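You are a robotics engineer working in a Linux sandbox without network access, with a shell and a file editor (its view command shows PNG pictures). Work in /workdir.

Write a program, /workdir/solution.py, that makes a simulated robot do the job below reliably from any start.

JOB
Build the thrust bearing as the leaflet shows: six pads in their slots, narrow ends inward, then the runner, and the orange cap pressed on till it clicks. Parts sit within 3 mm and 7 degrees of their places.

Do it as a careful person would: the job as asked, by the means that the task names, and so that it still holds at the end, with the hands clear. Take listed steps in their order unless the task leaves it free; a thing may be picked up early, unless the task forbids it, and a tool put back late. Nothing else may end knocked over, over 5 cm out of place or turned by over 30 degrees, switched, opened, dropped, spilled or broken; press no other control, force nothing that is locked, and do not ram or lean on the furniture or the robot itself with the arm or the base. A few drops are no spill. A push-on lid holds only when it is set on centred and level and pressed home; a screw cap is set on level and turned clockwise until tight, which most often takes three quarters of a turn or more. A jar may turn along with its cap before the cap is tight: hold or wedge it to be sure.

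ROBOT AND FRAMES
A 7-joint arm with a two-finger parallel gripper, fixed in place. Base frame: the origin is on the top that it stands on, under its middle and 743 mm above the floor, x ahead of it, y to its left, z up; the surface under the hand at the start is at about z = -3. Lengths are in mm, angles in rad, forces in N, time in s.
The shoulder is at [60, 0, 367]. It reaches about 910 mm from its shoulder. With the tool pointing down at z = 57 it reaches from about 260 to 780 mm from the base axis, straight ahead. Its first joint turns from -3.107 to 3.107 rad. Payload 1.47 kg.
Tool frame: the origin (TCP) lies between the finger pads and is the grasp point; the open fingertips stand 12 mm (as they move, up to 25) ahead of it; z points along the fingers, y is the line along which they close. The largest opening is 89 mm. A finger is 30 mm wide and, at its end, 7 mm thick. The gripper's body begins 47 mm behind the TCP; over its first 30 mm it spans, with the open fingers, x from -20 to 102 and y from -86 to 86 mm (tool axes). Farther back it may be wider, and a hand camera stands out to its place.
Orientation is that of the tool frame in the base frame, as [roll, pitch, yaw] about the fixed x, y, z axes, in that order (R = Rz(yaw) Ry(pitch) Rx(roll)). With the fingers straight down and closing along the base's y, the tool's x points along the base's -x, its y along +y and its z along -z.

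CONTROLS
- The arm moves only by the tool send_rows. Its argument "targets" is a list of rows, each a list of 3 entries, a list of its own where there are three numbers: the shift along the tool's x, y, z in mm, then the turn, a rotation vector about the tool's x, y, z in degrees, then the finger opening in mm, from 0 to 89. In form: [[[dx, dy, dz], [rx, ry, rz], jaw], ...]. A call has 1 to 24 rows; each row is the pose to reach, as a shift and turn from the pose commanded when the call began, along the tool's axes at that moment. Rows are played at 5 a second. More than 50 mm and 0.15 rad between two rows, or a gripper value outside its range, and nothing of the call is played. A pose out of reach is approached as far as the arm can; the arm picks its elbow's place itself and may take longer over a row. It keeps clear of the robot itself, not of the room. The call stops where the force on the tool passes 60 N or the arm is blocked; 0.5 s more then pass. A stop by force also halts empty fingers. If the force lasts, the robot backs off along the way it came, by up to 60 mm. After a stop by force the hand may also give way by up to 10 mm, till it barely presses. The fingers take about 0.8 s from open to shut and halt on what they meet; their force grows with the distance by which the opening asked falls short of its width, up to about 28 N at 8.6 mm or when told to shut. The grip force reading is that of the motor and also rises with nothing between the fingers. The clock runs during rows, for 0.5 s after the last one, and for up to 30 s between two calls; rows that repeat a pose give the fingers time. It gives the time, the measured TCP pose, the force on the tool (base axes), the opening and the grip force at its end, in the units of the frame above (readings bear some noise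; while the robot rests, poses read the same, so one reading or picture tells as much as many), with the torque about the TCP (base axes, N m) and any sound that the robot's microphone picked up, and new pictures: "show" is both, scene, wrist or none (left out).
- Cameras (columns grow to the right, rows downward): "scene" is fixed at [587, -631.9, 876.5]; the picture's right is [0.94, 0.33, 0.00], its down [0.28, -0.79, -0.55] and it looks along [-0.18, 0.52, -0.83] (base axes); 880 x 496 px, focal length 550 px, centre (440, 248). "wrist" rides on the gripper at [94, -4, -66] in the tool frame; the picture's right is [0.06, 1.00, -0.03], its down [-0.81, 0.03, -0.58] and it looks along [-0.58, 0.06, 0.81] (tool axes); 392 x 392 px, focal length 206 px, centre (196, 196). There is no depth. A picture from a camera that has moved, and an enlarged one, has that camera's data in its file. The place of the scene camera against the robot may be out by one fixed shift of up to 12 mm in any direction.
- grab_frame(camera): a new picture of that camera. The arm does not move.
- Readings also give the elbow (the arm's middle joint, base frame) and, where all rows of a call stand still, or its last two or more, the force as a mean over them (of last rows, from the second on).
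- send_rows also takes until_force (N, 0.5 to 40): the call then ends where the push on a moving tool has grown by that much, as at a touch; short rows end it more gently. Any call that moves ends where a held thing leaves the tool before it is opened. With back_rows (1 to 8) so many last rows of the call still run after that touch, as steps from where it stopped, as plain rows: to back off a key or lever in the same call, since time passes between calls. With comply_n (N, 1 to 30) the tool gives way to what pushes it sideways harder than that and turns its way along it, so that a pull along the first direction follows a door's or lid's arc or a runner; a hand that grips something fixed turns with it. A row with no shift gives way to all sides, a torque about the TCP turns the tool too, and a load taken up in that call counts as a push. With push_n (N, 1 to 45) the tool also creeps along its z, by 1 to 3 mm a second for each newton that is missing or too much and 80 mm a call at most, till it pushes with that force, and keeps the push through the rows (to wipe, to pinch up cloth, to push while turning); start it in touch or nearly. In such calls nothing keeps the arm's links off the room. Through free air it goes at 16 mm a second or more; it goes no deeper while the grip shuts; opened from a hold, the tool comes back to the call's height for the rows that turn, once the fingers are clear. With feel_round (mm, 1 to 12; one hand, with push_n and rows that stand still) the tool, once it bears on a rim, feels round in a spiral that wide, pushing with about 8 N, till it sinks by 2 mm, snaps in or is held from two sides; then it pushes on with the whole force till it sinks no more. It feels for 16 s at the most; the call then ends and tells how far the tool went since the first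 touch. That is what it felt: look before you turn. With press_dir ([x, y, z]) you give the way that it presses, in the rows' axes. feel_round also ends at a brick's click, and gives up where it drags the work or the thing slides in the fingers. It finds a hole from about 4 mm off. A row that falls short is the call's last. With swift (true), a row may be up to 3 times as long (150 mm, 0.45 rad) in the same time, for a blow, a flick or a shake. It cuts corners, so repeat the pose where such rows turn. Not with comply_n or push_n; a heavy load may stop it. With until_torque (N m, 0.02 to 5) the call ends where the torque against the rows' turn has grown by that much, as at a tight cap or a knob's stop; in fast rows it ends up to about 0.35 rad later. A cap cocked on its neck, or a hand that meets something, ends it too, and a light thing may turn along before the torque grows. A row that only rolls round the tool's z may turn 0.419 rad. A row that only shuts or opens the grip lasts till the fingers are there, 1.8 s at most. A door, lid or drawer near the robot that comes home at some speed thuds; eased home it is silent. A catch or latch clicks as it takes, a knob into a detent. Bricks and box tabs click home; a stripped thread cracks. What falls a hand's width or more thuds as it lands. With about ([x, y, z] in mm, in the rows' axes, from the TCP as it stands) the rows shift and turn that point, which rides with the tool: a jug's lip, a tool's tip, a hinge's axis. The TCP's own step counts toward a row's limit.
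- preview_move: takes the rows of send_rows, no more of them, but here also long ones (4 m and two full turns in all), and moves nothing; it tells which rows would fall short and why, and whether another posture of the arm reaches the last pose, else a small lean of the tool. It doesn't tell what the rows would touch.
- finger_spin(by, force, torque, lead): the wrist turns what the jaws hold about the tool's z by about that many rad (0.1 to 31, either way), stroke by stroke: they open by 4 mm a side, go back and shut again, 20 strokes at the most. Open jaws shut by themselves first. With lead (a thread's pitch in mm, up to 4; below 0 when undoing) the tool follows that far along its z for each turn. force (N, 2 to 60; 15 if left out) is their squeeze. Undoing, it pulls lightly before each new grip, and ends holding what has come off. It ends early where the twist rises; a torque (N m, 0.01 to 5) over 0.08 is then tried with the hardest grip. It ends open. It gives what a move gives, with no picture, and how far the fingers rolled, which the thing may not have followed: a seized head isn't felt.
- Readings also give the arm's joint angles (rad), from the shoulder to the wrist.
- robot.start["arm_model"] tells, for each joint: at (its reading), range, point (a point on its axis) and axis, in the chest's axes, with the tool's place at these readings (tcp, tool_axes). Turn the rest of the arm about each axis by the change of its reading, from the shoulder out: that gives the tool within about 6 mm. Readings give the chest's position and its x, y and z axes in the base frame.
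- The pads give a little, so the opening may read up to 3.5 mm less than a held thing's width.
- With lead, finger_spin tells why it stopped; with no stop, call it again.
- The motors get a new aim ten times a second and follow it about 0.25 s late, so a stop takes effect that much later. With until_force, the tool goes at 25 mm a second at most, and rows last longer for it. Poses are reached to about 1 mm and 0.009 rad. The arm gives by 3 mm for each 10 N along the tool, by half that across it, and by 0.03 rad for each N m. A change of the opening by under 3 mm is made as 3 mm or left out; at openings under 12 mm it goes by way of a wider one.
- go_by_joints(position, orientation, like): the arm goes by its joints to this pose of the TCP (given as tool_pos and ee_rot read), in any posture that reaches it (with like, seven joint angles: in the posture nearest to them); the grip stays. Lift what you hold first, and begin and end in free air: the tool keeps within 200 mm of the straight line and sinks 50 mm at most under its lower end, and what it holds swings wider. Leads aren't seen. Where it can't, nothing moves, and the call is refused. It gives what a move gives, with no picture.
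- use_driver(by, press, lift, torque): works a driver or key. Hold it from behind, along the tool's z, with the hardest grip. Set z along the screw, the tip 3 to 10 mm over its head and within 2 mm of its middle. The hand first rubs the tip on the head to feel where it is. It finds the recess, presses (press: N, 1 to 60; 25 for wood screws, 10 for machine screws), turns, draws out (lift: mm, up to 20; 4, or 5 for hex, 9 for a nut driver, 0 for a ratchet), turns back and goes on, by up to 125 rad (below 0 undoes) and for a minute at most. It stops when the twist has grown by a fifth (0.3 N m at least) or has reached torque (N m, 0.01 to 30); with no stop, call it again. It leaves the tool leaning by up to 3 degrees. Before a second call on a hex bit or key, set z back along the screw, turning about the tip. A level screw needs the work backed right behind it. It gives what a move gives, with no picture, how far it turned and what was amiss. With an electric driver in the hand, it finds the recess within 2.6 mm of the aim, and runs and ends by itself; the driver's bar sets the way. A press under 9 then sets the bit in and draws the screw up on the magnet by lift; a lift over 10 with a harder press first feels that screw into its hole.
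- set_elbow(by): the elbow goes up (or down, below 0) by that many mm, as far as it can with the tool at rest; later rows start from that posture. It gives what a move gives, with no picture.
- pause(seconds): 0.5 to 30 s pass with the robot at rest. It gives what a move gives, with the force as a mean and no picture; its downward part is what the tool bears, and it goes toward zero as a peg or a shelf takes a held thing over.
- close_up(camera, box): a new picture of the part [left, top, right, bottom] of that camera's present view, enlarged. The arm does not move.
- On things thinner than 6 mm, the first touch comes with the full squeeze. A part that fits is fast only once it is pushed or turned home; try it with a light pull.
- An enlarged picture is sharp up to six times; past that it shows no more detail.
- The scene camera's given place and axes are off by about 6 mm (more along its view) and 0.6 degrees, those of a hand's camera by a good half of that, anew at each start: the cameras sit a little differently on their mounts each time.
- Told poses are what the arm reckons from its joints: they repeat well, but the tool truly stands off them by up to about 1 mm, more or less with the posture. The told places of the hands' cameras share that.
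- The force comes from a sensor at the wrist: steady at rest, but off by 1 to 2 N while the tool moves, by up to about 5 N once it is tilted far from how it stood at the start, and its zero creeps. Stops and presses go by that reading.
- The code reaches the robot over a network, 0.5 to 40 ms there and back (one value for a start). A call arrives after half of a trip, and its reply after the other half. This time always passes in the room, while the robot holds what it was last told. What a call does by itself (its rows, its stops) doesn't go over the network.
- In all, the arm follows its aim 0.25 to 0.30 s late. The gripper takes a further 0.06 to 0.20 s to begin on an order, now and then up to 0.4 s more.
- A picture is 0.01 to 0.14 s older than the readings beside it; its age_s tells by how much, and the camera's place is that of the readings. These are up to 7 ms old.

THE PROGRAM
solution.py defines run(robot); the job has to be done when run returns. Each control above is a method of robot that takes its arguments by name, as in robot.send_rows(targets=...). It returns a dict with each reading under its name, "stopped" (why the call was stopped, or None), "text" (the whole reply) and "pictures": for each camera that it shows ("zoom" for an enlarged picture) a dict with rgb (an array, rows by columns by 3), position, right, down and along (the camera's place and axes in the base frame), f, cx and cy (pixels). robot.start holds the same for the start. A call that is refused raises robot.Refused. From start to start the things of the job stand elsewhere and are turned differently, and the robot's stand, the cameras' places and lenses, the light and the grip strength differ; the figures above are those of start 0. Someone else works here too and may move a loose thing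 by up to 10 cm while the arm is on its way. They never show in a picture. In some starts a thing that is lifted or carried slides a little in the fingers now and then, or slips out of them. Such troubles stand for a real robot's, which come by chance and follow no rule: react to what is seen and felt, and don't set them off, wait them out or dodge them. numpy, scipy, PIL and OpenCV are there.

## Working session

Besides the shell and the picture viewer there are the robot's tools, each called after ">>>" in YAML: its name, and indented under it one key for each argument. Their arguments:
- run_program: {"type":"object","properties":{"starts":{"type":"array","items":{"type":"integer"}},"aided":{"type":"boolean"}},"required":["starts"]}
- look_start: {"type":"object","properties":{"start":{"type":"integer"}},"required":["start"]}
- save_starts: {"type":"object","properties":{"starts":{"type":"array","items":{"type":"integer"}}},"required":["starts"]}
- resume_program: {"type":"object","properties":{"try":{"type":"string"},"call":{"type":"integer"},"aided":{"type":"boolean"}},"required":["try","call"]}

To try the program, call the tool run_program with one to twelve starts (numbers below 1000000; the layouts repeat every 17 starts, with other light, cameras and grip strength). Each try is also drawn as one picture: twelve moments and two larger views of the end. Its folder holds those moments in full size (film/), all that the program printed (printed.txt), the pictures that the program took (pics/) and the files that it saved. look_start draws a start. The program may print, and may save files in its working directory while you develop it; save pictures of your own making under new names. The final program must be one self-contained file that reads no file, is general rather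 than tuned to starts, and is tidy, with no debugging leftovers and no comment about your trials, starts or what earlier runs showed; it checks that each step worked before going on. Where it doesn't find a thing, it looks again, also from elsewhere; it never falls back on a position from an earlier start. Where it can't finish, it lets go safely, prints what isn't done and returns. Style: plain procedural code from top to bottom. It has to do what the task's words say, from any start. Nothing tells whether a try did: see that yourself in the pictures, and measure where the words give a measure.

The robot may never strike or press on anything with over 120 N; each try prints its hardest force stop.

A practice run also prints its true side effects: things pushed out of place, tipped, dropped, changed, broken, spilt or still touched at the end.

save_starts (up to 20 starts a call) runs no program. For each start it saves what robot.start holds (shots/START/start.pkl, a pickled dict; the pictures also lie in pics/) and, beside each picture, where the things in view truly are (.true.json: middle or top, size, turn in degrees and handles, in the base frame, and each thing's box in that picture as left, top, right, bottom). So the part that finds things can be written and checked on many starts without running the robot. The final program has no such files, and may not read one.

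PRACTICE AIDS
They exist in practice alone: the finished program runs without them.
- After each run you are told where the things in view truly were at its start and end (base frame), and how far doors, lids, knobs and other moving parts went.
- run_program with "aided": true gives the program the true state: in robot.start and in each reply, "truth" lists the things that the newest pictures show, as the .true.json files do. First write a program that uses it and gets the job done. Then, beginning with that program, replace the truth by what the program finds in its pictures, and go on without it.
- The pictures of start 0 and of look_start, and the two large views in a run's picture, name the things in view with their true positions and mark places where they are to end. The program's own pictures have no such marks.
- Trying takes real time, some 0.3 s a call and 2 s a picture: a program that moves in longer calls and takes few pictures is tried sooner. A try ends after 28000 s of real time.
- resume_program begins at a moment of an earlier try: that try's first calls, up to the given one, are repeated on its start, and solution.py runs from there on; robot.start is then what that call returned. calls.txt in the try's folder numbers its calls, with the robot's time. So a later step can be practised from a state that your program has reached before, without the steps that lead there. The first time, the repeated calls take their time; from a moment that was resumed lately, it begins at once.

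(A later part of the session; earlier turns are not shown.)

```bash
cd /workdir && cat dev/src/60_survey.py dev/src/70_plan.py
```

```text
# ---------------------------------------------------------------- finding things

def overview(w, swerve):
    """Whole pictures from above the mat; swerve turns the hand for other views."""
    stops = [(-250, 0, 15), (-150, 0, -8), (0, 0, 15), (150, 0, -8), (250, 0, 15),
             (200, 190, 28), (0, 190, 28), (-200, 190, 28)]
    along = np.cross(UP, w['front'])
    return [wide_view(w) for aside, ahead, pitch in stops
            if go_above(w, w['middle'] + aside * along + ahead * w['front'], swerve, pitch)]


def within(points, half, centre=(0, 0)):
    return (np.abs(points[..., :2] - centre) < half).all(-1).astype(float)


def best_overlay(grid, layers, reach, yaws):
    """The pose at which patterns, given as functions of their own x and y, match plan images best."""
    steps, best = plan_grid([0, 0], reach, grid[1, 0, 0] - grid[0, 0, 0], 0), (-np.inf, None)
    for yaw in yaws:
        R = turn(UP * yaw)
        score = sum(cv2.filter2D(image, -1, pattern(steps @ R), borderType=cv2.BORDER_CONSTANT)
                    for image, pattern in layers)
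        if score.max() > best[0]:
            best = (score.max(), frame(R, grid.reshape(-1, 3)[score.argmax()]))
    return best[1]


def sheet_pattern(points):
    half = LEAFLET_WIDTH / 2
    return 2 * within(points, (12, half), (12, 0)) - within(points, (24, half + 30))


def board_pattern(points):
    return 2 * within(points, BOARD_HALF) - within(points, np.add(BOARD_HALF, 12))


def groove_pattern(points):
    return sum(within(points, (RAIL_HALF[0], 3.5), groove) for groove in GROOVES)


def beyond_mat(w, points):
    return (np.abs(apply(inv(w['mat']), points)[..., :2]) - w['mat half']).max(-1)


def on_leaflet(w, points):
    return within(apply(inv(w['leaflet']), points), (312, LEAFLET_WIDTH / 2 + 12), (300, 0)) > 0


def map_bench(w, views):
    """Finds the mat, the leaflet and whatever stands round the mat."""
    grid = plan_grid(w['middle'], 520, 2, w['floor'])
    green = ndimage.binary_opening(tint_at(views, 'green', grid) > 0.6, iterations=2)
    labels = ndimage.label(green)[0]
    mat = labels == np.bincount(labels[green], minlength=2).argmax()
    centre, size, angle = cv2.minAreaRect(grid[mat][:, :2].astype(np.float32))
    w['mat'], w['mat half'] = frame(turn(UP * angle * DEG), [*centre, w['floor']]), np.array(size) / 2

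    paper = tint_at(views, 'paper', grid) * (norm(grid[..., :2], axis=2) > 200)
    paper *= (grid - w['middle']) @ w['front'] < -30
    yaws = bearing(-w['front']) + np.arange(-36, 37, 1.5) * DEG
    w['leaflet'] = best_overlay(grid, [(paper, sheet_pattern)], 250, yaws)
    w['front'] = -w['leaflet'][:3, 0]

    outside = beyond_mat(w, grid)
    bare = np.max([tint_at([view], 'wood', grid) for view in views], 0) > 0.4
    strange = ~bare & ~on_leaflet(w, grid) & (outside > 10) & (outside < 200)
    cells = grid[::7, ::7][ndimage.binary_opening(strange, iterations=5)[::7, ::7]]
    w['clutter'] = np.vstack([cells + z * UP for z in (15, 45, 75)])
    w['room'] = room_balls(w)


def map_boards(w, views):
    """Finds the board with the rails and the plain one, and keeps points on their tops."""
    def wood_at(points):
        """1 on wood, -1 on the mat, 0 on anything else and off the mat."""
        on_mat = beyond_mat(w, points) < -3
        return (tint_at(views, 'wood', points) - tint_at(views, 'green', points)) * on_mat

    scale, grid = w['scale'], plan_grid(w['middle'], 520, 2, w['floor'] + BOARD_HEIGHT)
    wood, yaws = wood_at(grid), np.arange(0, 180, 1.5) * DEG
    grooves = tint_at(views, 'groove', grid + 8 * UP) * ndimage.minimum_filter(wood, 5).clip(0)
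    layers = [(wood, lambda points: board_pattern(points / scale)),
              (60 * grooves, lambda points: groove_pattern(points / scale))]
    railed = shifted(best_overlay(grid, layers, 160, yaws), -BOARD_HEIGHT * UP)
    railed = fit(examine(w, [railed[:3, 3]], 95)[0] or views, w['shapes']['rails'], railed, hold=ON_BENCH)
    top = lattice(np.linspace(-1, 1, 44), np.linspace(-1, 1, 52), [1]) * [*BOARD_HALF, BOARD_HEIGHT] * scale

    wood *= 1 - within(apply(inv(railed), grid) / scale, BOARD_HALF)
    plain = best_overlay(grid, layers[:1], 160, yaws)
    patch, spans = wood_at(apply(plain, plan_grid([0, 0], 150, 1, 0))), []
    for strip in (patch[:, 80:-80], patch.T[:, 80:-80]):
        total = np.cumsum(strip.mean(1) - 0.1)
        spans.append(np.linspace(total[:150].argmin() - 150, total[150:].argmax(), 52))
    w['boards'] = np.vstack([apply(railed, top), apply(railed, w['shapes']['rails']['skin']),
                             apply(plain, lattice(*spans, [0]))])


def likely_spots(w, views, kind, count):
    """Places whose colour tells of such a part, apart from the things already known."""
    grid = plan_grid(w['middle'], 520, 2, w['floor'] + (15 if kind == 'cap' else 23) * w['scale'])
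    image = tint_at(views, 'orange' if kind == 'cap' else 'grey', grid)
    image *= np.interp(beyond_mat(w, grid), [10, 30, 150], [1, 0.6, 0]) * ~on_leaflet(w, grid)
    image *= 1 - within(grid, (135, 190), (0, 45))
    known = [(middle_of(w, part), 60 if part['kind'] == 'runner' else 19) for part in w['loose']]
    for place, radius in known + [(w['carrier'][:3, 3], FOOT_RADIUS)]:
        image *= norm((grid - place)[..., :2], axis=2) > radius * w['scale']
    radius = dict(pad=13, cap=17, runner=50)[kind]
    score = ring_mean(image, 0, radius, 2) - 0.7 * ring_mean(image, radius + 16, radius + 30, 2)
    spots = []
    while len(spots) < count and score.max() > (0.01 if kind == 'cap' else 0.15):
        spots.append(grid.reshape(-1, 3)[score.argmax()])
        score *= norm(grid - spots[-1], axis=2) > 1.8 * radius
    return spots


def middle_of(w, part):
    return apply(part['pose'], w['shapes'][part['kind']]['middle'])


def novelty(w, tool, spot, radius, views):
    """By what angle a view of a spot from this tool pose would differ from those at hand."""
    view = view_from(w, tool)
    ray = view['camera'][:3, 3] - spot
    rim = spot + lattice([-0.5, 0.5], [-0.5, 0.5], [0]) * radius
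    if norm(ray) > 330 or ray[2] < 0.55 * norm(ray) or not in_sight(view, rim).all():
        return 0
    return min([angle_between(ray, old['camera'][:3, 3] - spot) for old in views] + [0.6])


def examine(w, spots, radius):
    """For each spot, up to three enlarged pictures from well different directions."""
    slants = [(57, 215, 0, 0), (67, 215, 0, -14), (42, 260, 0, -12), (52, 280, 30, 0), (52, 280, -30, 0)]
    views = [[] for _ in spots]
    for spot, own in zip(spots, views):
        for _ in range(3 - len(own)):
            choices = []
            for (rank, slant), azimuth in itertools.product(enumerate(slants), range(0, 360, 20)):
                tool = station(w, spot, azimuth, *slant)
                gain = novelty(w, tool, spot, radius, own)
                if gain > 0.15:
                    choices.append((0.04 * rank + 0.02 * apart(tool, w['tool'])[1] - gain, tool))
            if not go_to_any(w, [tool for _, tool in sorted(choices, key=lambda choice: choice[0])]):
                break
            for other, seen in zip(spots, views):
                if seen is own or (len(seen) < 3 and novelty(w, w['tool'], other, radius, seen) > 0.45):
                    seen.append(close_view(w, other, radius))
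    return views


def spun(rests, step):
    return [turn(UP * yaw * DEG) @ R for R in rests for yaw in range(0, 360, step)]


def sight_radius(w, kind):
    return w['shapes'][kind]['radius'] + 16


def in_seat(w, seat, pose):
    place = w['carrier'] @ seat['pose']
    distance, angle = apart(pose, place)
    return distance < 2.2 and (angle if seat['kind'] == 'pad' else angle_between(pose[:3, 2], UP)) < 5.5 * DEG


def mark(w, seat, done):
    seat['done'] = done
    model(w, 'carrier')


def identify(w, kind, spot, views):
    """Takes note of a part of that kind, as loose or seated, if the views show one at the spot."""
    shape, views = w['shapes'][kind], past_post(w, views)
    seats = [seat for seat in w['seats'] if seat['kind'] == kind]
    taken = [middle_of(w, part) for part in w['loose'] if part['kind'] == kind]
    taken += [apply(w['carrier'] @ seat['pose'], shape['middle']) for seat in seats if seat['done']]
    by_carrier = norm((spot - w['carrier'][:3, 3])[:2]) < FOOT_RADIUS * w['scale'] + 20
    levels = w['floor'] + np.arange(0, (48 if kind == 'pad' else 95) if by_carrier else 26, 3.5)
    share, pose = 0, None
    for rotations in (spun(rests_of(kind, shape), 10), spun(slants_of(kind), 15)):
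        guess = locate(views, shape, rotations, spot, levels, taken) if share < 0.7 else None
        if guess is not None:
            guess = right_way_up(views, shape, guess)
            shown, length = support(views, shape, guess)
            if shown > share and length > 200:
                share, pose = shown, guess
    filled = [seat for seat in seats if share > 0.5 and in_seat(w, seat, pose)]
    if filled:
        mark(w, filled[0], True)
    elif share > 0.6 - 0.025 * w['setbacks']:
        w['loose'].append(dict(kind=kind, pose=pose, views=views))


def missing(w, kind):
    """How many parts of a kind are neither seated nor known to lie somewhere."""
    open_seats = [seat for seat in w['seats'] if seat['kind'] == kind and not seat['done']]
    return len(open_seats) - sum(part['kind'] == kind for part in w['loose'])


def search(w, kind, spots):
    spots = sorted(spots, key=lambda spot: norm(spot - w['tool'][:3, 3]))
    for spot, views in zip(spots, examine(w, spots, sight_radius(w, kind))):
        if missing(w, kind):
            identify(w, kind, spot, views)


def search_round(w, kind, centre):
    """Looks for a missing part on and against a big grey thing, where its colour doesn't stand out."""
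    views = examine(w, [centre + 10 * UP], 85)[0] if missing(w, kind) else []
    spots, known = plan_grid(centre, 78, 26, centre[2]).reshape(-1, 3), len(w['loose'])
    for spot in sorted(spots, key=lambda spot: norm(spot - centre))[:37]:
        if missing(w, kind):
            identify(w, kind, spot, views)
    for part in w['loose'][known:]:
        look_again(w, part)


def survey(w, kind):
    """Maps the bench and looks closely wherever a missing part, above all one of that kind, may lie."""
    views = overview(w, (0, 35, -35, 70, -70)[w['surveys'] % 5])
    w['surveys'] += 1
    if len(views) < 3:
        return
    if 'mat' not in w:
        map_bench(w, views)
    map_boards(w, views)
    find_carrier(w)
    for wanted in ('runner', 'cap', 'pad'):
        search(w, wanted, likely_spots(w, views, wanted, missing(w, wanted)))
    for pose in [w['carrier']] + [part['pose'] for part in w['loose'] if part['kind'] == 'runner']:
        search_round(w, kind, pose[:3, 3])
    for spot in likely_spots(w, views, kind, 5 + 2 * w['setbacks']):
        if missing(w, kind):
            search(w, kind, [spot])


def forget(w, part):
    w['loose'] = [other for other in w['loose'] if other is not part]


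def look_again(w, part):
    """Finds a part anew near its last place; if it is not there, it counts as missing."""
    forget(w, part)
    search(w, part['kind'], [middle_of(w, part)])


def model(w, kind):
    """Makes a kind's shape; the carrier's takes in what is seated on it."""
    solids = solids_of(kind, w['scale'])
    for seat in w['seats'] if kind == 'carrier' else []:
        if seat['done']:
            solids += [apply(seat['pose'], solid) for solid in solids_of(seat['kind'], w['scale'])]
    shape = shape_of(solids, 2 if kind in ('pad', 'cap') else 3)
    body = dict(pad=PAD_HEIGHT, cap=CAP_HEIGHT).get(kind, RUNNER_DISC) * w['scale']
    w['shapes'][kind] = dict(shape, skin=skin_of(shape, 4), upturn=frame(turn([np.pi, 0, 0]), body * UP))


def find_carrier(w):
    """Measures the carrier at its last place, or else wherever it now stands. Gives the views."""
    shape, old = w['shapes']['carrier'], w['carrier']
    filled = [seat['done'] for seat in w['seats'][:6]]
    alike = np.array([k * np.pi / 3 for k in range(6) if filled[k:] + filled[:k] == filled])
    for attempt in range(3):
        spot = (spot_carrier(w) if attempt else old[:3, 3]) + shape['middle']
        views = examine(w, [spot - 12 * UP], 78)[0]
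        level = old[2, 3] + shape['corners'][:, 2].min()
        pose = locate(views, shape, spun([old[:3, :3]], 4), spot, [level], span=24, tries=7)
        standing = pose is not None and abs(pose[2, 3] - old[2, 3]) < 3 and pose[2, 2] > 0.995
        if standing and support(views, shape, pose)[0] > 0.45:
            yaw = min(bearing(pose[:3, 0]) + alike, key=lambda a: abs(wrap(a - bearing(old[:3, 0]))))
            w['carrier'] = fit(views, shape, frame(turn(UP * yaw), [*pose[:2, 3], old[2, 3]]), hold=ON_BENCH)
            return views
    return []


# ---------------------------------------------------------------- choosing grips

def pinches_of(kind):
    """The ways to pinch a part: closing direction, the patch halfway between the fingers, width, cost."""
    steps = np.linspace(-1, 1, 9)
    if kind != 'pad':
        low, high, radius = dict(cap=(0, CAP_HEIGHT - 1.5, CAP_RADIUS),
                                 runner=(RUNNER_DISC, RUNNER_HEIGHT, HUB_RADIUS))[kind]
        axis = lattice([0], [0], np.linspace(low, high, 9))
        return [(heading(yaw * DEG), axis, 2 * radius, 0) for yaw in range(0, 180, 15)]
    inner, corner, outer = [np.array([x, y, PAD_HEIGHT / 2]) for x, y in PAD_OUTLINE]
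    edge = lattice([0], [0], steps * (PAD_HEIGHT / 2 - 0.5))
    end = lattice([(inner[0] + outer[0]) / 2], steps * outer[1], edge[:, 2] + PAD_HEIGHT / 2)
    normal = np.cross(UP, unit(corner - inner))
    across = 2 * corner[1] * normal[1]
    slant = edge + corner * [1, -1, 1] + normal * across / 2
    tab = lattice(5 * steps, [0], [(PAD_HEIGHT - TAB_DEPTH) / 2])
    face = lattice(3 * steps, 5 * steps, [PAD_HEIGHT / 2])
    return [(heading(np.pi / 2), edge + corner * [1, 0, 1], 2 * corner[1], 0),
            (heading(0), end, outer[0] - inner[0], 0),
            (normal, slant, across, 0.5), (normal * [1, -1, 1], slant * [1, -1, 1], across, 0.5),
            *[(UP, face + [x, y, 0], PAD_HEIGHT, 1) for x, y in ((-11, 0), (4, 11), (4, -11))],
            (UP, tab, PAD_HEIGHT + TAB_DEPTH, 1.5),
            (heading(np.pi / 2), lattice(6 * steps, [0], 1.5 * steps - 5), 6.0, 2)]


def rough_pinches(part):
    """Likewise, right across a part as it lies, in any level direction. It may turn in such a pinch."""
    corners = np.vstack([solid.reshape(-1, 3) for solid in solids_of(part['kind'], 1)])
    middle, pinches = corners[corners[:, 2] >= 0].mean(0), []
    for yaw in range(0, 180, 15):
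        closing, *plane = turn(UP * yaw * DEG) @ part['pose'][:3, :3]
        depths = (corners - middle) @ closing
        patch = lattice([depths.min() + np.ptp(depths) / 2], [-5, 0, 5], [-4, 0, 4]) @ [closing, *plane]
        pinches.append((closing, middle + patch, np.ptp(depths), np.ptp(depths) / 10))
    return pinches


def under_finger(points, tips):
    """For each place of the fingertip, how far inside the finger's outline each point lies (tool axes)."""
    from_tip = points - tips[:, None]
    return np.minimum(15 - np.abs(from_tip[..., 0]), -from_tip[..., 2])


def grips_of(kind, pinches, scale):
    """Tool poses in a part's frame, with the width held and a cost for a poor purchase."""
    outline = shape_of(solids_of(kind, scale), 2)['points']
    asides = [0, 4.5, -4.5, 8, -8] + [10.5, -10.5, 13, -13, 16, -16] * (kind != 'runner')
    tips = lattice(asides, [0], np.array([7, 4.5, 2.5, 0, -3]) * scale)
    angles = range(60, 121, 5) if kind == 'runner' else range(0, 360, 5)
    tools, widths, costs = [], [], []
    for closing, patch, width, cost in pinches:
        patch, width = patch * scale, width * scale
        middle = patch.mean(0)
        flat = np.linalg.matrix_rank(patch - middle, 0.01) == 2
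        jutting = outline[np.abs((outline - middle) @ closing) > width / 2 + 0.5]
        approach = unit(np.cross(closing, UP if abs(closing[2]) < 0.5 else heading(0)))
        for angle, y in itertools.product(angles, (closing, -closing)):
            z = turn(closing * angle * DEG) @ approach
            R = np.column_stack([np.cross(y, z), y, z])
            covered = ramp(under_finger((patch - middle) @ R, tips), 1, 3.5).mean(1) ** (0.5 if flat else 1)
            usable = (covered > 0.38) & (under_finger((jutting - middle) @ R, tips) < -1.2).all(1)
            for tip, share in zip(tips[usable], covered[usable]):
                tools.append(frame(R, middle + R @ (tip - tip_reach(width) * UP)))
                widths.append(width)
                costs.append(cost + 4 * (1 - share) ** 2 + (tip[0] / 14) ** 2)
    return dict(tool=np.array(tools), width=np.array(widths), cost=np.array(costs))


def lean_cost(w, pose, tools, widths):
    """The cost of the slant of these grips on a part; infinite where the hand would meet the bench."""
    heights = pose[2] @ tools
    costs = (np.arccos(np.clip(-heights[:, 2], -1, 1)) / (40 * DEG)) ** 2
    for width in np.unique(widths):
        same = np.flatnonzero((widths == width) & (costs < 3))
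        corners = box_corners(hand_boxes(width, width + RELEASE_SPREAD))
        lowest = (heights[same, :3] @ corners.T).min(1) + heights[same, 3]
        costs[same[lowest < w['floor'] + LEAST_GAP]] = np.inf
    return np.where(costs < 3, costs, np.inf)


def backed(tool, distance=32):
    return tool @ frame(p=[0, 0, -distance])


def things_near(w, place, but):
    """Points on the boards, the carrier and the other parts that a hand at a place could meet."""
    foot = [FOOT_RADIUS * heading(a) - 14 * UP for a in np.arange(0, 6.28, 0.06)]
    carrier = np.vstack([w['shapes']['carrier']['skin'], np.array(foot) * w['scale']])
    points = np.vstack([w['boards'], apply(w['carrier'], carrier)] + [
        apply(part['pose'], w['shapes'][part['kind']]['skin']) for part in w['loose'] if part is not but])
    distance = norm(points - place, axis=1)
    return np.vstack([balls_at(points[distance < 55], 0),
                      balls_at(points[(distance >= 55) & (distance < 190)][::7], 4)])


def way_out(w, tool):
    return [tool, backed(tool), raised(w, backed(tool))]


def tightness(w, tool, width, spread, things, limit=np.inf):
    """The cost of how little room the hand has to grip or let go; infinite if it is over the limit."""
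    boxes, cost = hand_boxes(width, width + spread), 0
    for back in (0, 14, 32):
        gap = hand_gap(w, boxes, backed(tool, back), things)
        cost = max(cost, max(0, 3.5 - gap) ** 2 / 2)
        if gap < LEAST_GAP or cost >= limit:
            return np.inf
    room = min(box_gap(boxes, T, w['room']) for T in way_out(w, tool) + [shifted(tool, 14 * UP)])
    return cost + 2 * max(0, 1 - room / 20) ** 2 if room > 2 else np.inf


def can_reach(w, tool):
    postures = (posture(w, T) for T in way_out(w, tool))
    return all(joints is not None and arm_gap(w, joints, w['room']) > 0 for joints in postures)


def best_move(w, part, goals, limit, spread=GRIP_SPREAD):
    """The cheapest grip, if any is under the limit, that takes a part to one of the goal poses."""
    grips, widths, costs = w['grips'][part['kind']].values()
    rests = [goal[2].round(3).tobytes() for goal in goals]
    leans = {rest: lean_cost(w, goal, grips, widths) for rest, goal in dict(zip(rests, goals)).items()}
    bounds = costs + lean_cost(w, part['pose'], grips, widths) + [leans[rest] for rest in rests]
    here = things_near(w, middle_of(w, part), part)
    there = [things_near(w, goal[:3, 3], part) for goal in goals]
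    best = None
    for k in np.argsort(bounds.min(0)):
        if bounds[:, k].min() >= limit:
            break
        grip, width, tool = grips[k], widths[k], part['pose'] @ grips[k]
        taking = tightness(w, tool, width, spread, here, limit - bounds[:, k].min())
        if np.isinf(taking):
            continue
        taking += 2 * sum(far < 12 and off < 0.4 for far, off in (apart(tool, bad) for bad in w['failed']))
        for j in np.argsort([-np.sum(tool[:3, :3] * (goal @ grip)[:3, :3]) for goal in goals]):
            cost = bounds[j, k] + taking
            if cost < limit:
                cost += tightness(w, goals[j] @ grip, width, RELEASE_SPREAD, there[j], limit - cost)
            if cost < limit and not can_reach(w, tool):
                break
            if cost < limit and can_reach(w, goals[j] @ grip):
                best = dict(part=part, grip=grip, width=width, spread=spread, goal=goals[j], cost=cost)
                limit = 0.85 * cost - 0.1
    return best


def free_spot(w, part):
    """The place on the mat with the most room round it, within easy reach."""
    places = plan_grid(w['middle'], 360, 30, w['floor']).reshape(-1, 3)
    things = [w['boards'][::20], w['room'][::5, :3]]
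    things += [[middle_of(w, other)] for other in w['loose'] if other is not part]
    room = norm((places[:, None] - np.vstack(things))[..., :2], axis=2).min(1)
    room = np.minimum(room, norm(places - w['carrier'][:3, 3], axis=1) - 70)
    reach = norm((places - w['shoulder'])[:, :2], axis=1)
    score = np.minimum(room, 150) - np.abs(reach - 490) / 3 - 5 * (beyond_mat(w, places) + 110).clip(0)
    return places[score.argmax()]


def layovers(w, part):
    """Sets of poses on the free mat in which to take a part anew, each with the cost still to come."""
    shape, spot = w['shapes'][part['kind']], free_spot(w, part)
    rests = rests_of(part['kind'], shape)
    on_edge = [R for R in rests if abs(R[2, 2]) < 0.02]
    if part['kind'] == 'pad':
        on_edge = [R for R in on_edge if R[2, 0] > 0]
        tipping = [R @ turn(UP * angle * DEG) for R in on_edge for angle in (-25, 25)]
    else:
        on_edge, tipping = [R @ spin for R in on_edge for spin in spun([np.eye(3)], 30)], []
    sets = [(3, [np.eye(3)]), (8, [R for R in rests if 0.5 < R[2, 2] < 0.99]), (14, on_edge), (22, tipping),
            (30, [R for R in rests if R[2, 2] < -0.99]), (40, [part['pose'][:3, :3]])]
    return [(cost, [frame(R, spot - (shape['corners'] @ R[2]).min() * UP) for R in spun(rotations, 30)])
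            for cost, rotations in sets if rotations]


def leads_on(w, part, pose, aims):
    """Whether laying a part in that pose changes something and lets it be taken on to one of the aims."""
    distance, angle = apart(part['pose'], pose)
    if distance < 25 and angle < 20 * DEG:
        return False
    later = dict(w, loose=[other for other in w['loose'] if other is not part])
    return any(best_move(later, dict(part, pose=pose), poses, 8) for poses in aims)


def parts_to_take(w, kind):
    """The loose parts of a kind, the upright ones first. Any that lie on the carrier must go first."""
    parts = [part for part in w['loose'] if part['kind'] == kind]
    parts.sort(key=lambda part: -part['pose'][2, 2])
    offsets = [norm((middle_of(w, part) - w['carrier'][:3, 3])[:2]) for part in parts]
    return [part for part, offset in zip(parts, offsets) if offset < FOOT_RADIUS * w['scale']] or parts


def plan(w, seats, spread):
    """The best move of a loose part into one of the seats, or else to a layover."""
    kind = seats[0]['kind']
    parts = parts_to_take(w, kind)
    turns = [np.eye(3)] if kind == 'pad' else spun([np.eye(3)], 30)
    goals = [w['carrier'] @ seat['pose'] @ frame(R) for seat in seats for R in turns]
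    options = [(0, goals, part) for part in parts]
    options += [(*layover, part) for part in parts for layover in layovers(w, part)]
    best, limit = None, np.inf
    for to_come, poses, part in sorted(options, key=lambda option: option[0]):
        move = to_come < limit and best_move(w, part, poses, limit - to_come, spread)
        aims = [option[1] for option in options if option[2] is part and option[0] < to_come]
        while move and aims and not leads_on(w, part, move['goal'], aims[::-1]):
            poses = [pose for pose in poses if pose is not move['goal']]
            move = poses and best_move(w, part, poses, limit - to_come, spread)
        if move:
            best, limit = dict(move, seat=None, rough=False), to_come + 0.85 * move['cost'] - 0.1
            if poses is goals:
                best['goal'] = inv(w['carrier']) @ move['goal']
                best['seat'] = min(seats, key=lambda seat: apart(seat['pose'], best['goal'])[0])
    return best


def plan_rescue(w, kind):
    """A move that fetches a hemmed-in part to the free mat, with any hold and less room to spare."""
    for part in parts_to_take(w, kind):
        pinches = pinches_of(kind) + (rough_pinches(part) if kind != 'runner' else [])
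        bold = dict(w, grips={kind: grips_of(kind, pinches, w['scale'])}, room=w['room'] - [0, 0, 0, 7])
        move = best_move(bold, part, layovers(w, part)[-1][1], np.inf, TIGHT_SPREAD)
        if move:
            return dict(move, seat=None, rough=True)
    return None
```

```bash
cd /workdir && cat dev/src/10_head.py dev/src/20_shapes.py dev/src/40_arm.py
```

```text
"""Builds the thrust bearing: three pads, the three between them, the runner, the cap.

Things are found roughly by colour and exactly by fitting their edges in enlarged
wrist pictures. A part that lies badly is set upright on the mat and taken anew.
Each part is measured again in the fingers, and once more in its seat.

Poses are 4 x 4 matrices in the base frame, in mm. All that is known is kept in one
dict, w. Parts are drawn at a nominal size and scaled to the measured carrier.
"""
import itertools

import cv2
import numpy as np
from numpy.linalg import inv, norm
from scipy import ndimage
from scipy.optimize import least_squares
from scipy.spatial import ConvexHull
from scipy.spatial.transform import Rotation

UP = np.array([0.0, 0.0, 1.0])
DEG = np.pi / 180

# Nominal sizes. The carrier's origin is the middle of its slotted face; a pad's is
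# the root of its tab, with x toward the wide end; the runner's and the cap's are
# the middles of their undersides.
FACE_HEIGHT, DISC_RADIUS, FOOT_RADIUS, SLOT_RADIUS = 28.4, 58.8, 67.0, 41.6
POST_RADIUS, SHOULDER_HEIGHT, NUB_RADIUS, POST_HEIGHT = 9.1, 48.7, 6.1, 59.9
PAD_OUTLINE = [(-14.2, 9.65), (11.2, 20.8), (13.9, 7.8)]
PAD_TOP = [(-13.55, 9.1), (10.7, 19.8), (13.2, 7.6)]
PAD_HEIGHT, TAB_DEPTH = 14.3, 9.1
RUNNER_RADIUS, RUNNER_DISC, HUB_RADIUS, RUNNER_HEIGHT = 55.8, 10.9, 18.3, 33.2
CAP_RADIUS, CAP_HEIGHT = 14.2, 16.1
BOARD_HALF, BOARD_HEIGHT, RAIL_HALF, RAIL_TOP = (86.0, 101.5), 10.5, (17.1, 2.5), 20.2
GROOVES, RAIL_OFFSET = list(itertools.product((-42.5, 42.5), (-65.0, 0.0, 65.0))), 6.55
LEAFLET_WIDTH, LEAFLET_LEAN, LEAFLET_HEIGHT = 420.0, 155.0, 265.0

# How far the fingers open beyond a part's width to take it and to let it go, and how far
# short of it they are told to shut; how far above its seat a part begins to enter.
GRIP_SPREAD, TIGHT_SPREAD, RELEASE_SPREAD, SQUEEZE = 8.0, 4.0, 4.5, 11.0
LEAST_GAP = 0.8
LEADS = dict(pad=TAB_DEPTH, runner=POST_HEIGHT - PAD_HEIGHT, cap=POST_HEIGHT - SHOULDER_HEIGHT)

# Stiffness for fitting a thing that can only slide and turn on the bench.
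ON_BENCH = np.diag([0.02, 0.02, 1e5, 1e5, 1e5, 0.02])


# ---------------------------------------------------------------- geometry

def unit(v):
    return v / np.maximum(norm(v, axis=-1, keepdims=True), 1e-12)


def turn(vector):
    return cv2.Rodrigues(np.array(vector, float))[0]


def turn_vector(R):
    return Rotation.from_matrix(R).as_rotvec()


def swing(a, b):
    """The smallest rotation that takes direction a to direction b."""
    return Rotation.align_vectors([b], [a])[0].as_matrix()


def frame(R=np.eye(3), p=(0, 0, 0)):
    T = np.eye(4)
    T[:3, :3], T[:3, 3] = R, p
    return T


def shifted(T, by):
    return frame(T[:3, :3], T[:3, 3] + by)


def apply(T, points):
    return points @ T[:3, :3].T + T[:3, 3]


def heading(angle):
    return np.array([np.cos(angle), np.sin(angle), 0.0])


def bearing(v):
    return np.arctan2(v[1], v[0])


def wrap(angle, period=2 * np.pi):
    return (angle + period / 2) % period - period / 2


def angle_between(a, b):
    return np.arccos(np.clip(unit(a) @ unit(b), -1, 1))


def apart(A, B):
    """Distance and angle between two poses."""
    return norm(A[:3, 3] - B[:3, 3]), norm(turn_vector(A[:3, :3].T @ B[:3, :3]))


def ramp(x, low, high):
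    return np.clip((x - low) / (high - low), 0, 1)


def lattice(xs, ys, zs):
    return np.stack(np.meshgrid(xs, ys, zs, indexing='ij'), -1).reshape(-1, 3).astype(float)


# ---------------------------------------------------------------- shapes
# A convex solid is a stack of rings of corners; a shape is a set of such solids
# with sample points along their edges.

def mirrored(half, z):
    """A ring from the corners of its half at positive y."""
    return [(x, -y, z) for x, y in half] + [(x, y, z) for x, y in half[::-1]]


def oblong(x, y, z):
    return mirrored([(-x, y), (x, y)], z)


def turned(*profile):
    """A round solid from (radius, height) pairs."""
    count = 48 if profile[0][0] > 30 else 24
    circle = np.array([heading(2 * np.pi * k / count) for k in range(count)])
    return np.array([circle * r / np.cos(np.pi / count) + z * UP for r, z in profile])


def solids_of(kind, scale):
    if kind == 'pad':
        solids = [[mirrored(PAD_OUTLINE, 0), mirrored(PAD_OUTLINE, PAD_HEIGHT - 0.8),
                   mirrored(PAD_TOP, PAD_HEIGHT)],
                  [oblong(5.0, 1.35, -TAB_DEPTH), oblong(7.15, 3.0, 2.9 - TAB_DEPTH),
                   oblong(7.15, 3.0, 0)]]
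    elif kind == 'runner':
        solids = [turned((RUNNER_RADIUS, 0), (RUNNER_RADIUS, 5.5)),
                  turned((RUNNER_RADIUS, 5.5), (RUNNER_RADIUS, RUNNER_DISC - 0.8),
                         (RUNNER_RADIUS - 0.8, RUNNER_DISC)),
                  turned((HUB_RADIUS, RUNNER_DISC), (HUB_RADIUS, RUNNER_HEIGHT - 1),
                         (HUB_RADIUS - 1, RUNNER_HEIGHT)),
                  turned((9.5, RUNNER_HEIGHT - 1), (9.5, RUNNER_HEIGHT))]
    elif kind == 'cap':
        solids = [turned((CAP_RADIUS, 0), (CAP_RADIUS, CAP_HEIGHT - 1.5),
                         (CAP_RADIUS - 1.5, CAP_HEIGHT)),
                  turned((NUB_RADIUS + 0.3, 0), (NUB_RADIUS + 0.3, 1))]
    elif kind == 'rails':
        rail = np.array([oblong(*RAIL_HALF, BOARD_HEIGHT), oblong(*RAIL_HALF, RAIL_TOP)])
        solids = [rail + [x, y + side * RAIL_OFFSET, 0] for x, y in GROOVES for side in (-1, 1)]
    else:
        slot = np.array([oblong(7.35, 3.27, -1), oblong(7.35, 3.27, 0)]) + [SLOT_RADIUS, 0, 0]
        solids = [turned((DISC_RADIUS, -12), (DISC_RADIUS, -1), (DISC_RADIUS - 1, 0)),
                  turned((POST_RADIUS, 0), (POST_RADIUS, SHOULDER_HEIGHT - 1.3),
                         (POST_RADIUS - 1.3, SHOULDER_HEIGHT)),
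                  turned((NUB_RADIUS, SHOULDER_HEIGHT), (NUB_RADIUS, POST_HEIGHT - 1.4),
                         (NUB_RADIUS - 1.4, POST_HEIGHT))]
        solids += [slot @ turn(UP * k * np.pi / 3).T for k in range(6)]
    return [np.array(solid, float) * scale for solid in solids]


def shape_of(solids, spacing):
    """Edge samples (place, direction, length, both faces) and each solid's planes."""
    edges, planes = [], []
    for rings in solids:
        ahead = np.roll(rings, -1, 1)
        walls = unit(np.cross(ahead[:-1] - rings[:-1], rings[1:] - rings[:-1]))
        top = unit(np.cross(rings[0, 1] - rings[0, 0], rings[0, 2] - rings[0, 1]))
        lid = np.broadcast_to(top, rings[:1].shape)
        faces = np.concatenate([-lid, walls, lid])
        for group in ((rings, ahead, faces[:-1], faces[1:]),
                      (rings[:-1], rings[1:], np.roll(walls, 1, 1), walls)):
            edges.append(np.stack(group).reshape(4, -1, 3))
        normals = np.vstack([walls.reshape(-1, 3), -top, top])
        anchors = np.vstack([rings[:-1].reshape(-1, 3), rings[0, 0], rings[-1, 0]])
        planes.append((normals, (normals * anchors).sum(1)))
    a, b, left, right = np.concatenate(edges, 1)
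    length = norm(b - a, axis=1)
    counts = np.maximum(1, np.round(length / spacing)).astype(int) * (length > 1.3)
    index = np.repeat(np.arange(len(a)), counts)
    share = np.concatenate([(np.arange(n) + 0.5) / max(n, 1) for n in counts])
    corners = np.vstack([rings.reshape(-1, 3) for rings in solids])
    middle = (corners.min(0) + corners.max(0)) / 2
    return dict(points=a[index] + (b - a)[index] * share[:, None], along=unit(b - a)[index],
                length=length[index] / counts[index], left=left[index], right=right[index],
                planes=planes, corners=corners, middle=middle,
                radius=norm(corners - middle, axis=1).max())


def shown_edges(shape, eye):
    """Numbers of the samples on creases and outlines that are seen from eye."""
    rays = eye - shape['points']
    left, right = (rays * shape['left']).sum(1) > 0, (rays * shape['right']).sum(1) > 0
    crease = (shape['left'] * shape['right']).sum(1) < 0.8
    shown = np.flatnonzero((left != right) | (left & crease))
    for normals, offsets in shape['planes']:
        rate = rays[shown] @ normals.T + 1e-9
        crossing = (offsets - 0.15 - shape['points'][shown] @ normals.T) / rate
        enters, leaves = np.where(rate < 0, crossing, 0), np.where(rate > 0, crossing, 1)
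        shown = shown[enters.max(1) >= leaves.min(1)]
    return shown


def skin_of(shape, spacing):
    """Points all over a shape's surface."""
    low, high = shape['corners'].min(0), shape['corners'].max(0)
    grid = lattice(*[np.arange(a + 0.1, b, spacing) for a, b in zip(low, high)])
    skin = [shape['points'], shape['corners']]
    for normals, offsets in shape['planes']:
        height = grid @ normals.T - offsets
        depth = -height.max(1)
        lifted = grid + normals[height.argmax(1)] * depth[:, None]
        skin.append(lifted[(depth >= 0) & (depth < spacing)])
    return np.vstack(skin)


def rests_of(kind, shape):
    """The rotations, but for a turn about the vertical, in which a part can lie on a flat top."""
    if kind != 'pad':
        return [turn([0, tilt * DEG, 0]) for tilt in dict(cap=(0, 90, 180), runner=(0,))[kind]]
    hull = ConvexHull(shape['corners'])
    mass = shape['middle'] + [1.5, 0, 4.0]
    downs = []
    for plane in hull.equations:
        foot = mass - plane[:3] * (plane[:3] @ mass + plane[3])
        stable = (hull.equations @ np.append(foot, 1)).max() < 0.01
        if stable and all(plane[:3] @ other < 0.997 for other in downs):
            downs.append(plane[:3])
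    return [swing(down, -UP) for down in downs]


def slants_of(kind):
    """Likewise for a part that is propped on something."""
    if kind != 'pad':
        tilts = dict(cap=range(15, 180, 15), runner=range(6, 70, 6))[kind]
        return [turn([0, tilt * DEG, 0]) for tilt in tilts]
    spiral = enumerate(np.linspace(-0.99, 0.99, 110))
    return [swing(np.sqrt(1 - z * z) * heading(2.4 * k) + z * UP, UP) for k, z in spiral]


def tip_reach(jaw):
    """How far the fingertips stand ahead of the TCP; they ride on 55 mm links."""
    return np.sqrt(55 ** 2 - (jaw / 2 - 9) ** 2) - 30


def hand_boxes(narrow, wide):
    """Boxes (low and high corner, tool frame) round the hand between two openings."""
    a, b, tip = narrow / 2, wide / 2, max(tip_reach(narrow), tip_reach(wide))
    finger = np.array([[(-15, a, tip - 38), (15, b + 6.5, tip)],
                       [(-7.5, a, tip - 38), (7.5, b + 12.5, tip - 6)],
                       [(-15, a, tip - 50), (15, b + 20, tip - 37)],
                       [(-11, a, tip - 90), (11, b + 47, tip - 46)]])
    body = [[(-24, -48, -75), (27, 48, -37)], [(-56, -52, -240), (40, 52, -66)],
            [(55, -22, -100), (112, 22, -45)], [(20, -10, -125), (75, 10, -68)]]
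    return np.concatenate([finger, np.sort(finger * [1, -1, 1], axis=1), body])


def boxes_round(solids):
    return np.array([(solid.min((0, 1)), solid.max((0, 1))) for solid in solids])


def box_corners(boxes):
    picks = np.array(list(itertools.product((0, 1), repeat=3)))
    return boxes[:, picks, np.arange(3)].reshape(-1, 3)


def box_gap(boxes, tool, balls):
    """Least distance from the hand's boxes to balls given as x, y, z, radius."""
    local = ((balls[:, :3] - tool[:3, 3]) @ tool[:3, :3]).astype(np.float32)
    near = (np.abs(local[:, :2]) - balls[:, 3:] < 135).all(1) & (local[:, 2] - balls[:, 3] < 55)
    if not near.any():
        return 30.0
    local = local[near, None]
    beyond = np.maximum(boxes[:, 0] - local, local - boxes[:, 1])
    gaps = norm(np.maximum(beyond, 0), axis=2) + np.minimum(beyond.max(2), 0)
    return min(30.0, (gaps.min(1) - balls[near, 3]).min())


def balls_at(points, radius):
    return np.column_stack([points, np.full(len(points), radius)])


# ---------------------------------------------------------------- the arm
# A shelf may overhang the bench, so the elbow is kept level with the shoulder,
# on the side that faces away from the wall.

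def arm_of(start):
    model, chest = start['arm_model'], np.array(start['chest position'])
    return dict(at=np.array(model['at']), range=np.array(model['range']),
                points=np.array(model['point']) + chest, axes=unit(np.array(model['axis'])),
                tool=frame(pose_of(start)[:3, :3], np.array(model['tcp']) + chest))


def forward(arm, joints):
    """The tool's pose, and a point and the axis of each joint."""
    R, p, points, axes = np.eye(3), np.zeros(3), [], []
    for point, axis, angle in zip(arm['points'], arm['axes'], joints - arm['at']):
        points.append(R @ point + p)
        axes.append(R @ axis)
        R = R @ turn(axis * angle)
        p = points[-1] - R @ point
    return frame(R, p) @ arm['tool'], np.array(points), np.array(axes)


def posture(w, tool):
    """Joint angles for a tool pose with the elbow out sideways, or None."""
    arm, side, shoulder = w['arm'], w['side'], w['shoulder']
    stretch = apply(tool, -247 * UP) - shoulder
    if norm(stretch) > 724 or stretch[2] > 115:
        return None
    joints = np.array([bearing(tool[:3, 3] - shoulder) + side * 1.1, 1.5, -side * 1.6, 2.0,
                       side * 1.5, 1.5, 0.0])
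    roll = forward(arm, joints)[0][:3, :3].T @ tool[:3, :3]
    joints[6] = np.arctan2(roll[1, 0] - roll[0, 1], roll[0, 0] + roll[1, 1])
    for _ in range(20):
        at, points, axes = forward(arm, joints)
        elbow, wrist = points[3] - shoulder, points[5] - shoulder
        above = unit(np.cross(wrist, np.cross(UP, wrist)))
        share = elbow @ wrist / (wrist @ wrist)
        rise = (np.cross(axes, points[3] - points) @ above * (np.arange(7) < 3)
                - np.cross(axes, points[5] - points) @ above * (np.arange(7) < 4) * share)
        J = np.vstack([np.cross(axes, at[:3, 3] - points).T, 200 * axes.T, rise])
        error = np.r_[tool[:3, 3] - at[:3, 3], 200 * turn_vector(tool[:3, :3] @ at[:3, :3].T),
                      -elbow @ above]
        if np.abs(error).max() < 0.2:
            joints[2::2] = wrap(joints[2::2])
            spare = np.minimum(joints - arm['range'][:, 0], arm['range'][:, 1] - joints)
            fits = (spare > [0.1, 0.05, 0.1, 0.25, 0.15, 0.3, 0.2]).all() and joints[3] > 0.62
            return joints if fits else None
        step = J.T @ np.linalg.solve(J @ J.T + 25 * np.eye(7), error)
        joints = joints + step * min(1, 0.5 / np.abs(step).max())
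    return None


def arm_gap(w, joints, balls):
    """Least distance from the forearm and the wrist to the balls, the bench and the column."""
    points = forward(w['arm'], joints)[1]
    spine = np.vstack([np.linspace(points[3], points[5], 5), points[6]])
    girth = np.array([100, 90, 90, 100, 90, 60])
    tall = balls[balls[:, 2] > spine[:, 2].min() - 150]
    gaps = norm(tall[:, None, :3] - spine, axis=2) - tall[:, 3:] - girth
    column = norm((spine - w['shoulder'])[3:, :2], axis=1) - 100 - girth[3:]
    return min(gaps.min(initial=30), (spine[:, 2] - girth).min() - w['floor'], column.min())


def hand_gap(w, boxes, tool, balls):
    bench = apply(tool, box_corners(boxes))[:, 2].min() - w['floor']
    return min(box_gap(boxes, tool, balls), bench)


def note(w, reading):
    """Keeps the newest reading, and whether the cap's click has been heard."""
    w['reading'], w['tool'] = reading, pose_of(reading)
    w['clicked'] |= any(word in str(reading.get('heard')) for word in ('click', 'snap'))
    return reading


def rows_to(w, poses, jaw):
    steps = [inv(w['tool']) @ T for T in poses]
    return [[T[:3, 3].tolist(), (turn_vector(T[:3, :3]) / DEG).tolist(), float(jaw)] for T in steps]


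def line_to(start, goal, stride):
    distance, angle = apart(start, goal)
    count = int(np.clip(np.ceil(max(distance / stride, angle / 0.12)), 1, 18))
    spin = turn_vector(goal[:3, :3] @ start[:3, :3].T)
    return [frame(turn(spin * t) @ start[:3, :3], start[:3, 3] + t * (goal - start)[:3, 3])
            for t in np.arange(1, count + 1) / count]


def glide(w, goal, stride=20, **options):
    """A short straight move. True if the tool arrived."""
    rows = rows_to(w, line_to(w['tool'], goal, stride) + [goal], w['jaw'])
    reading = note(w, w['robot'].send_rows(targets=rows, **options))
    return not reading['stopped'] and apart(w['tool'], goal)[0] < 4


def set_jaw(w, jaw):
    w['jaw'] = float(np.clip(jaw, 0, 89))
    note(w, w['robot'].send_rows(targets=[[[0, 0, 0], [0, 0, 0], w['jaw']]] * 2))
    return w['reading']['gripper_width']


def raised(w, tool, extra=0):
    """The pose, lifted if need be till the hand and its load pass over the carrier's post."""
    points = box_corners(hand_boxes(20, 60))
    if w['held']:
        points = np.vstack([points, apply(w['held']['grip'], w['shapes'][w['held']['kind']]['corners'])])
    safe = w['floor'] + (FACE_HEIGHT + POST_HEIGHT) * w['scale'] + 18 + extra
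    return shifted(tool, UP * max(0, safe - apply(tool, points)[:, 2].min()))


def way_is_clear(w, start, goal):
    """Whether the hand stays high and free while the joints turn evenly between two postures."""
    boxes = hand_boxes(w['reading']['gripper_width'], w['reading']['gripper_width'])
    for joints in np.linspace(start, goal, int(np.abs(goal - start).max() / 0.15) + 3)[1:-1]:
        tool = forward(w['arm'], joints)[0]
        if raised(w, tool)[2, 3] > tool[2, 3] + 10 or box_gap(boxes, tool, w['room']) < 0:
            return False
        if arm_gap(w, joints, w['room']) < -25:
            return False
    return True


def ease_to(w, tool, joints):
    """Goes by rows, at a gentle pace, the way that evenly turning joints would take."""
    start = np.array(w['reading']['joint angles'])
    way = [w['tool']]
    for between in np.linspace(start, joints, int(np.abs(joints - start).max() / 0.01) + 2):
        pose = forward(w['arm'], between)[0]
        distance, angle = apart(way[-1], pose)
        if distance > 16 or angle > 0.1:
            way.append(pose)
    for k in range(1, len(way), 23):
        poses = way[k:k + 23]
        reading = note(w, w['robot'].send_rows(targets=rows_to(w, poses + poses[-1:], w['jaw'])))
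        distance, angle = apart(w['tool'], poses[-1])
        if reading['stopped'] or distance > 10 or angle > 0.02:
            return
    glide(w, tool)


def swing_to(w, tool, joints):
    """Goes to a pose and a posture and lets the arm settle. A load is carried gently."""
    robot = w['robot']
    if w['held']:
        ease_to(w, tool, joints)
        if w['reading']['stopped']:
            return False
    try:
        robot.go_by_joints(position=tool[:3, 3].tolist(), like=joints.tolist(),
                           orientation=Rotation.from_matrix(tool[:3, :3]).as_euler('xyz').tolist())
    except robot.Refused:
        ease_to(w, tool, joints)
    note(w, robot.pause(seconds=0.5))
    distance, angle = apart(w['tool'], tool)
    return distance < 5 and angle < 0.05


def travel(w, tool):
    """Goes through free air to a raised pose, if need be by way of the rest. True if the tool arrived."""
    goal = posture(w, tool)
    if goal is None:
        return False
    if raised(w, w['tool'])[2, 3] > w['tool'][2, 3] + 4 and not glide(w, raised(w, w['tool']), 12):
        return False
    start = np.array(w['reading']['joint angles'])
    half = forward(w['arm'], (start + goal) / 2)[0]
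    routes = [[], [raised(w, half, 25)], [raised(w, w['tool'], 60), raised(w, tool, 60)],
              [raised(w, shifted(half, w['front'] * 80), 40)], [w['rest']]]
    for stops in routes:
        postures = [start] + [posture(w, T) for T in stops] + [goal]
        legs = list(zip(postures, postures[1:]))[stops is routes[-1]:]
        if all(q is not None for q in postures) and all(way_is_clear(w, *leg) for leg in legs):
            return all(swing_to(w, T, q) for T, q in zip(stops + [tool], postures[1:]))
    return False


def pointing_down(yaw):
    """Fingers down, the camera toward yaw."""
    return turn(UP * yaw) @ np.diag([1.0, -1.0, -1.0])


def station(w, point, azimuth, elevation, distance, skew, pitch):
    """A tool pose whose camera stands at that azimuth, elevation and distance from a point.

    Angles are in degrees, the azimuth counted from the bench's front.
    """
    azimuth = bearing(w['front']) + azimuth * DEG
    eye = point + distance * (heading(azimuth) * np.cos(elevation * DEG) + UP * np.sin(elevation * DEG))
    R = pointing_down(azimuth + skew * DEG) @ turn([0, pitch * DEG, 0])
    out = (eye - R @ w['mount'][:3, 3] - w['shoulder']) * [1, 1, 0]
    lean = 0.7 * ramp(norm(out), 660, 850) - 0.5 * ramp(norm(out), 290, 130)
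    R = turn(np.cross(unit(out), UP) * lean) @ R
    return raised(w, frame(R, eye - R @ w['mount'][:3, 3]))


def can_stand(w, tool, margin=8):
    jaw = w['reading']['gripper_width']
    if box_gap(hand_boxes(jaw, jaw), tool, w['room']) < margin:
        return False
    joints = posture(w, tool)
    return joints is not None and arm_gap(w, joints, w['room']) > margin - 8


def go_to_any(w, tools, margin=8):
    return any(can_stand(w, tool, margin) and travel(w, tool) for tool in tools)


def go_above(w, point, swerve, pitch):
    """Goes high over a point, or as near as the arm can, with the camera to the front."""
    point = np.array([point[0], point[1], w['floor']])
    out = (point - w['shoulder']) * [1, 1, 0]
    point += unit(out) * (np.clip(norm(out), 260, 640) - norm(out))
    changes = sorted(itertools.product((0, 25, -25, 50, -50, 80, -80), (0, 60, 120)),
                     key=lambda change: abs(change[0]) + change[1])
    distance = 300 + 1.5 * pitch
    return go_to_any(w, (station(w, point + ahead * w['front'], swerve + angle, 82, distance, 0, pitch)
                         for angle, ahead in changes))
```

```bash
cd /workdir && grep -n -E "DROP|PLAN|RESCUE|travel|STOP" runs/021_start3/log.txt | cut -c1-170 | tail -50
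```

```text
15:[124 149s] PLAN 8.0 pad [417.0  73.4  16.2] yaw-120 tilt0 up[-0.0  0.0  1.0] w42 cost1.0 lean0/0 camx-1.0 -> SEAT 16.8s
19:[140 195s] DROP pad [503.0 -86.0]
23:[194 261s] PLAN 8.0 pad [408.1 -22.5  16.7] yaw137 tilt3 up[0.1 0.0 1.0] w42 cost1.1 lean3/0 camx1.0 -> SEAT 14.2s
34:[221 310s] PLAN 8.0 pad [249.3  35.3  16.1] yaw-55 tilt0 up[ 0.0 -0.0  1.0] w38 cost3.1 lean25/25 camx0.8 -> SEAT 13.9s
45:[250 364s] PLAN 8.0 pad [355.7  63.8  16.2] yaw-166 tilt39 up[ 0.3 -0.6  0.8] w28 cost3.6 lean17/45 camx-0.0 -> SEAT 4.7s
56:[278 410s] PLAN 8.0 pad [450.4 195.3  11.8] yaw22 tilt90 up[ 0.4 -0.9 -0.0] w28 cost5.7 lean42/55 camx-0.0 -> [ 452.0 -272.0    5.8] yaw0 tilt0 2.0s
64:[319 470s] PLAN 8.0 pad [ 451.5 -273.9    6.1] yaw-0 tilt1 up[ 0.0 -0.0  1.0] w42 cost0.8 lean1/0 camx1.0 -> SEAT 1.9s
75:[346 509s] PLAN 8.0 pad [445.4 169.1  10.7] yaw-106 tilt90 up[-1.0 -0.0 -0.0] w14 cost2.5 lean0/44 camx-0.0 -> [ 452.0 -272.0    6.7] yaw60 tilt46 0.3s
83:[382 563s] PLAN 8.0 pad [ 452.9 -273.1    6.7] yaw60 tilt46 up[-0.7 -0.0  0.7] w42 cost2.2 lean6/40 camx0.8 -> [ 452.0 -272.0    5.8] yaw60 tilt0 2.5s
91:[421 618s] PLAN 8.0 pad [ 453.0 -271.6    6.0] yaw60 tilt0 up[-0.0  0.0  1.0] w42 cost0.8 lean0/0 camx1.0 -> SEAT 1.5s
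102:[448 659s] PLAN 8.0 pad [410.1 -90.9  11.2] yaw-167 tilt180 up[ 0.0 -0.0 -1.0] w28 cost4.4 lean30/60 camx0.0 -> [ 452.0 -272.0   18.4] yaw-96 tilt90 0.4s
110:[491 717s] PLAN 8.0 pad [ 451.9 -273.4   11.6] yaw-97 tilt90 up[ 0.4 -0.9  0.0] w28 cost5.8 lean41/55 camx-0.0 -> [ 452.0 -272.0    5.8] yaw-90 tilt0 1.1s
114:[505 742s]  travel FAILED [ 426.3 -271.5  136.6] yaw-0 tilt125 [ 483.6 -259.8  148.4] yaw-23 tilt138
115:[505 742s]  travel FAILED [ 400.2 -271.6  136.6] yaw-0 tilt125 [ 483.6 -259.8  148.4] yaw-23 tilt138
117:[506 743s]  travel FAILED [ 426.3 -271.5  136.6] yaw-0 tilt125 [ 483.6 -259.7  148.1] yaw-23 tilt138
118:[506 743s]  travel FAILED [ 400.2 -271.6  136.6] yaw-0 tilt125 [ 483.6 -259.7  148.1] yaw-23 tilt138
124:[535 788s] PLAN 8.0 pad [ 452.2 -272.5    6.1] yaw-60 tilt0 up[0.0 0.0 1.0] w42 cost0.8 lean0/0 camx-1.0 -> SEAT 0.9s
142:[571 841s] PLAN 8.0 runner [ 740.5 -129.4    7.0] yaw-170 tilt0 up[0.0 0.0 1.0] w37 cost0.4 lean0/0 camx-0.5 -> SEAT 0.1s
146:[590 872s] DROP runner [538.0 -66.0]
178:[748 1164s] PLAN 8.0 None 0.0s
179:[748 1164s] PLAN 4.0 None 0.0s
180:[748 1164s] RESCUE None 0s
196:[890 1426s] PLAN 8.0 None 0.0s
197:[890 1426s] PLAN 4.0 None 0.0s
198:[890 1426s] RESCUE None 0s
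216:[1050 1707s] PLAN 8.0 None 0.0s
217:[1050 1707s] PLAN 4.0 None 0.0s
218:[1050 1707s] RESCUE None 0s
237:[1228 2035s] PLAN 8.0 None 0.0s
238:[1228 2035s] PLAN 4.0 None 0.0s
239:[1228 2035s] RESCUE None 0s
263:[1452 2412s] PLAN 8.0 None 0.0s
264:[1452 2412s] PLAN 4.0 None 0.0s
265:[1452 2412s] RESCUE None 0s
```

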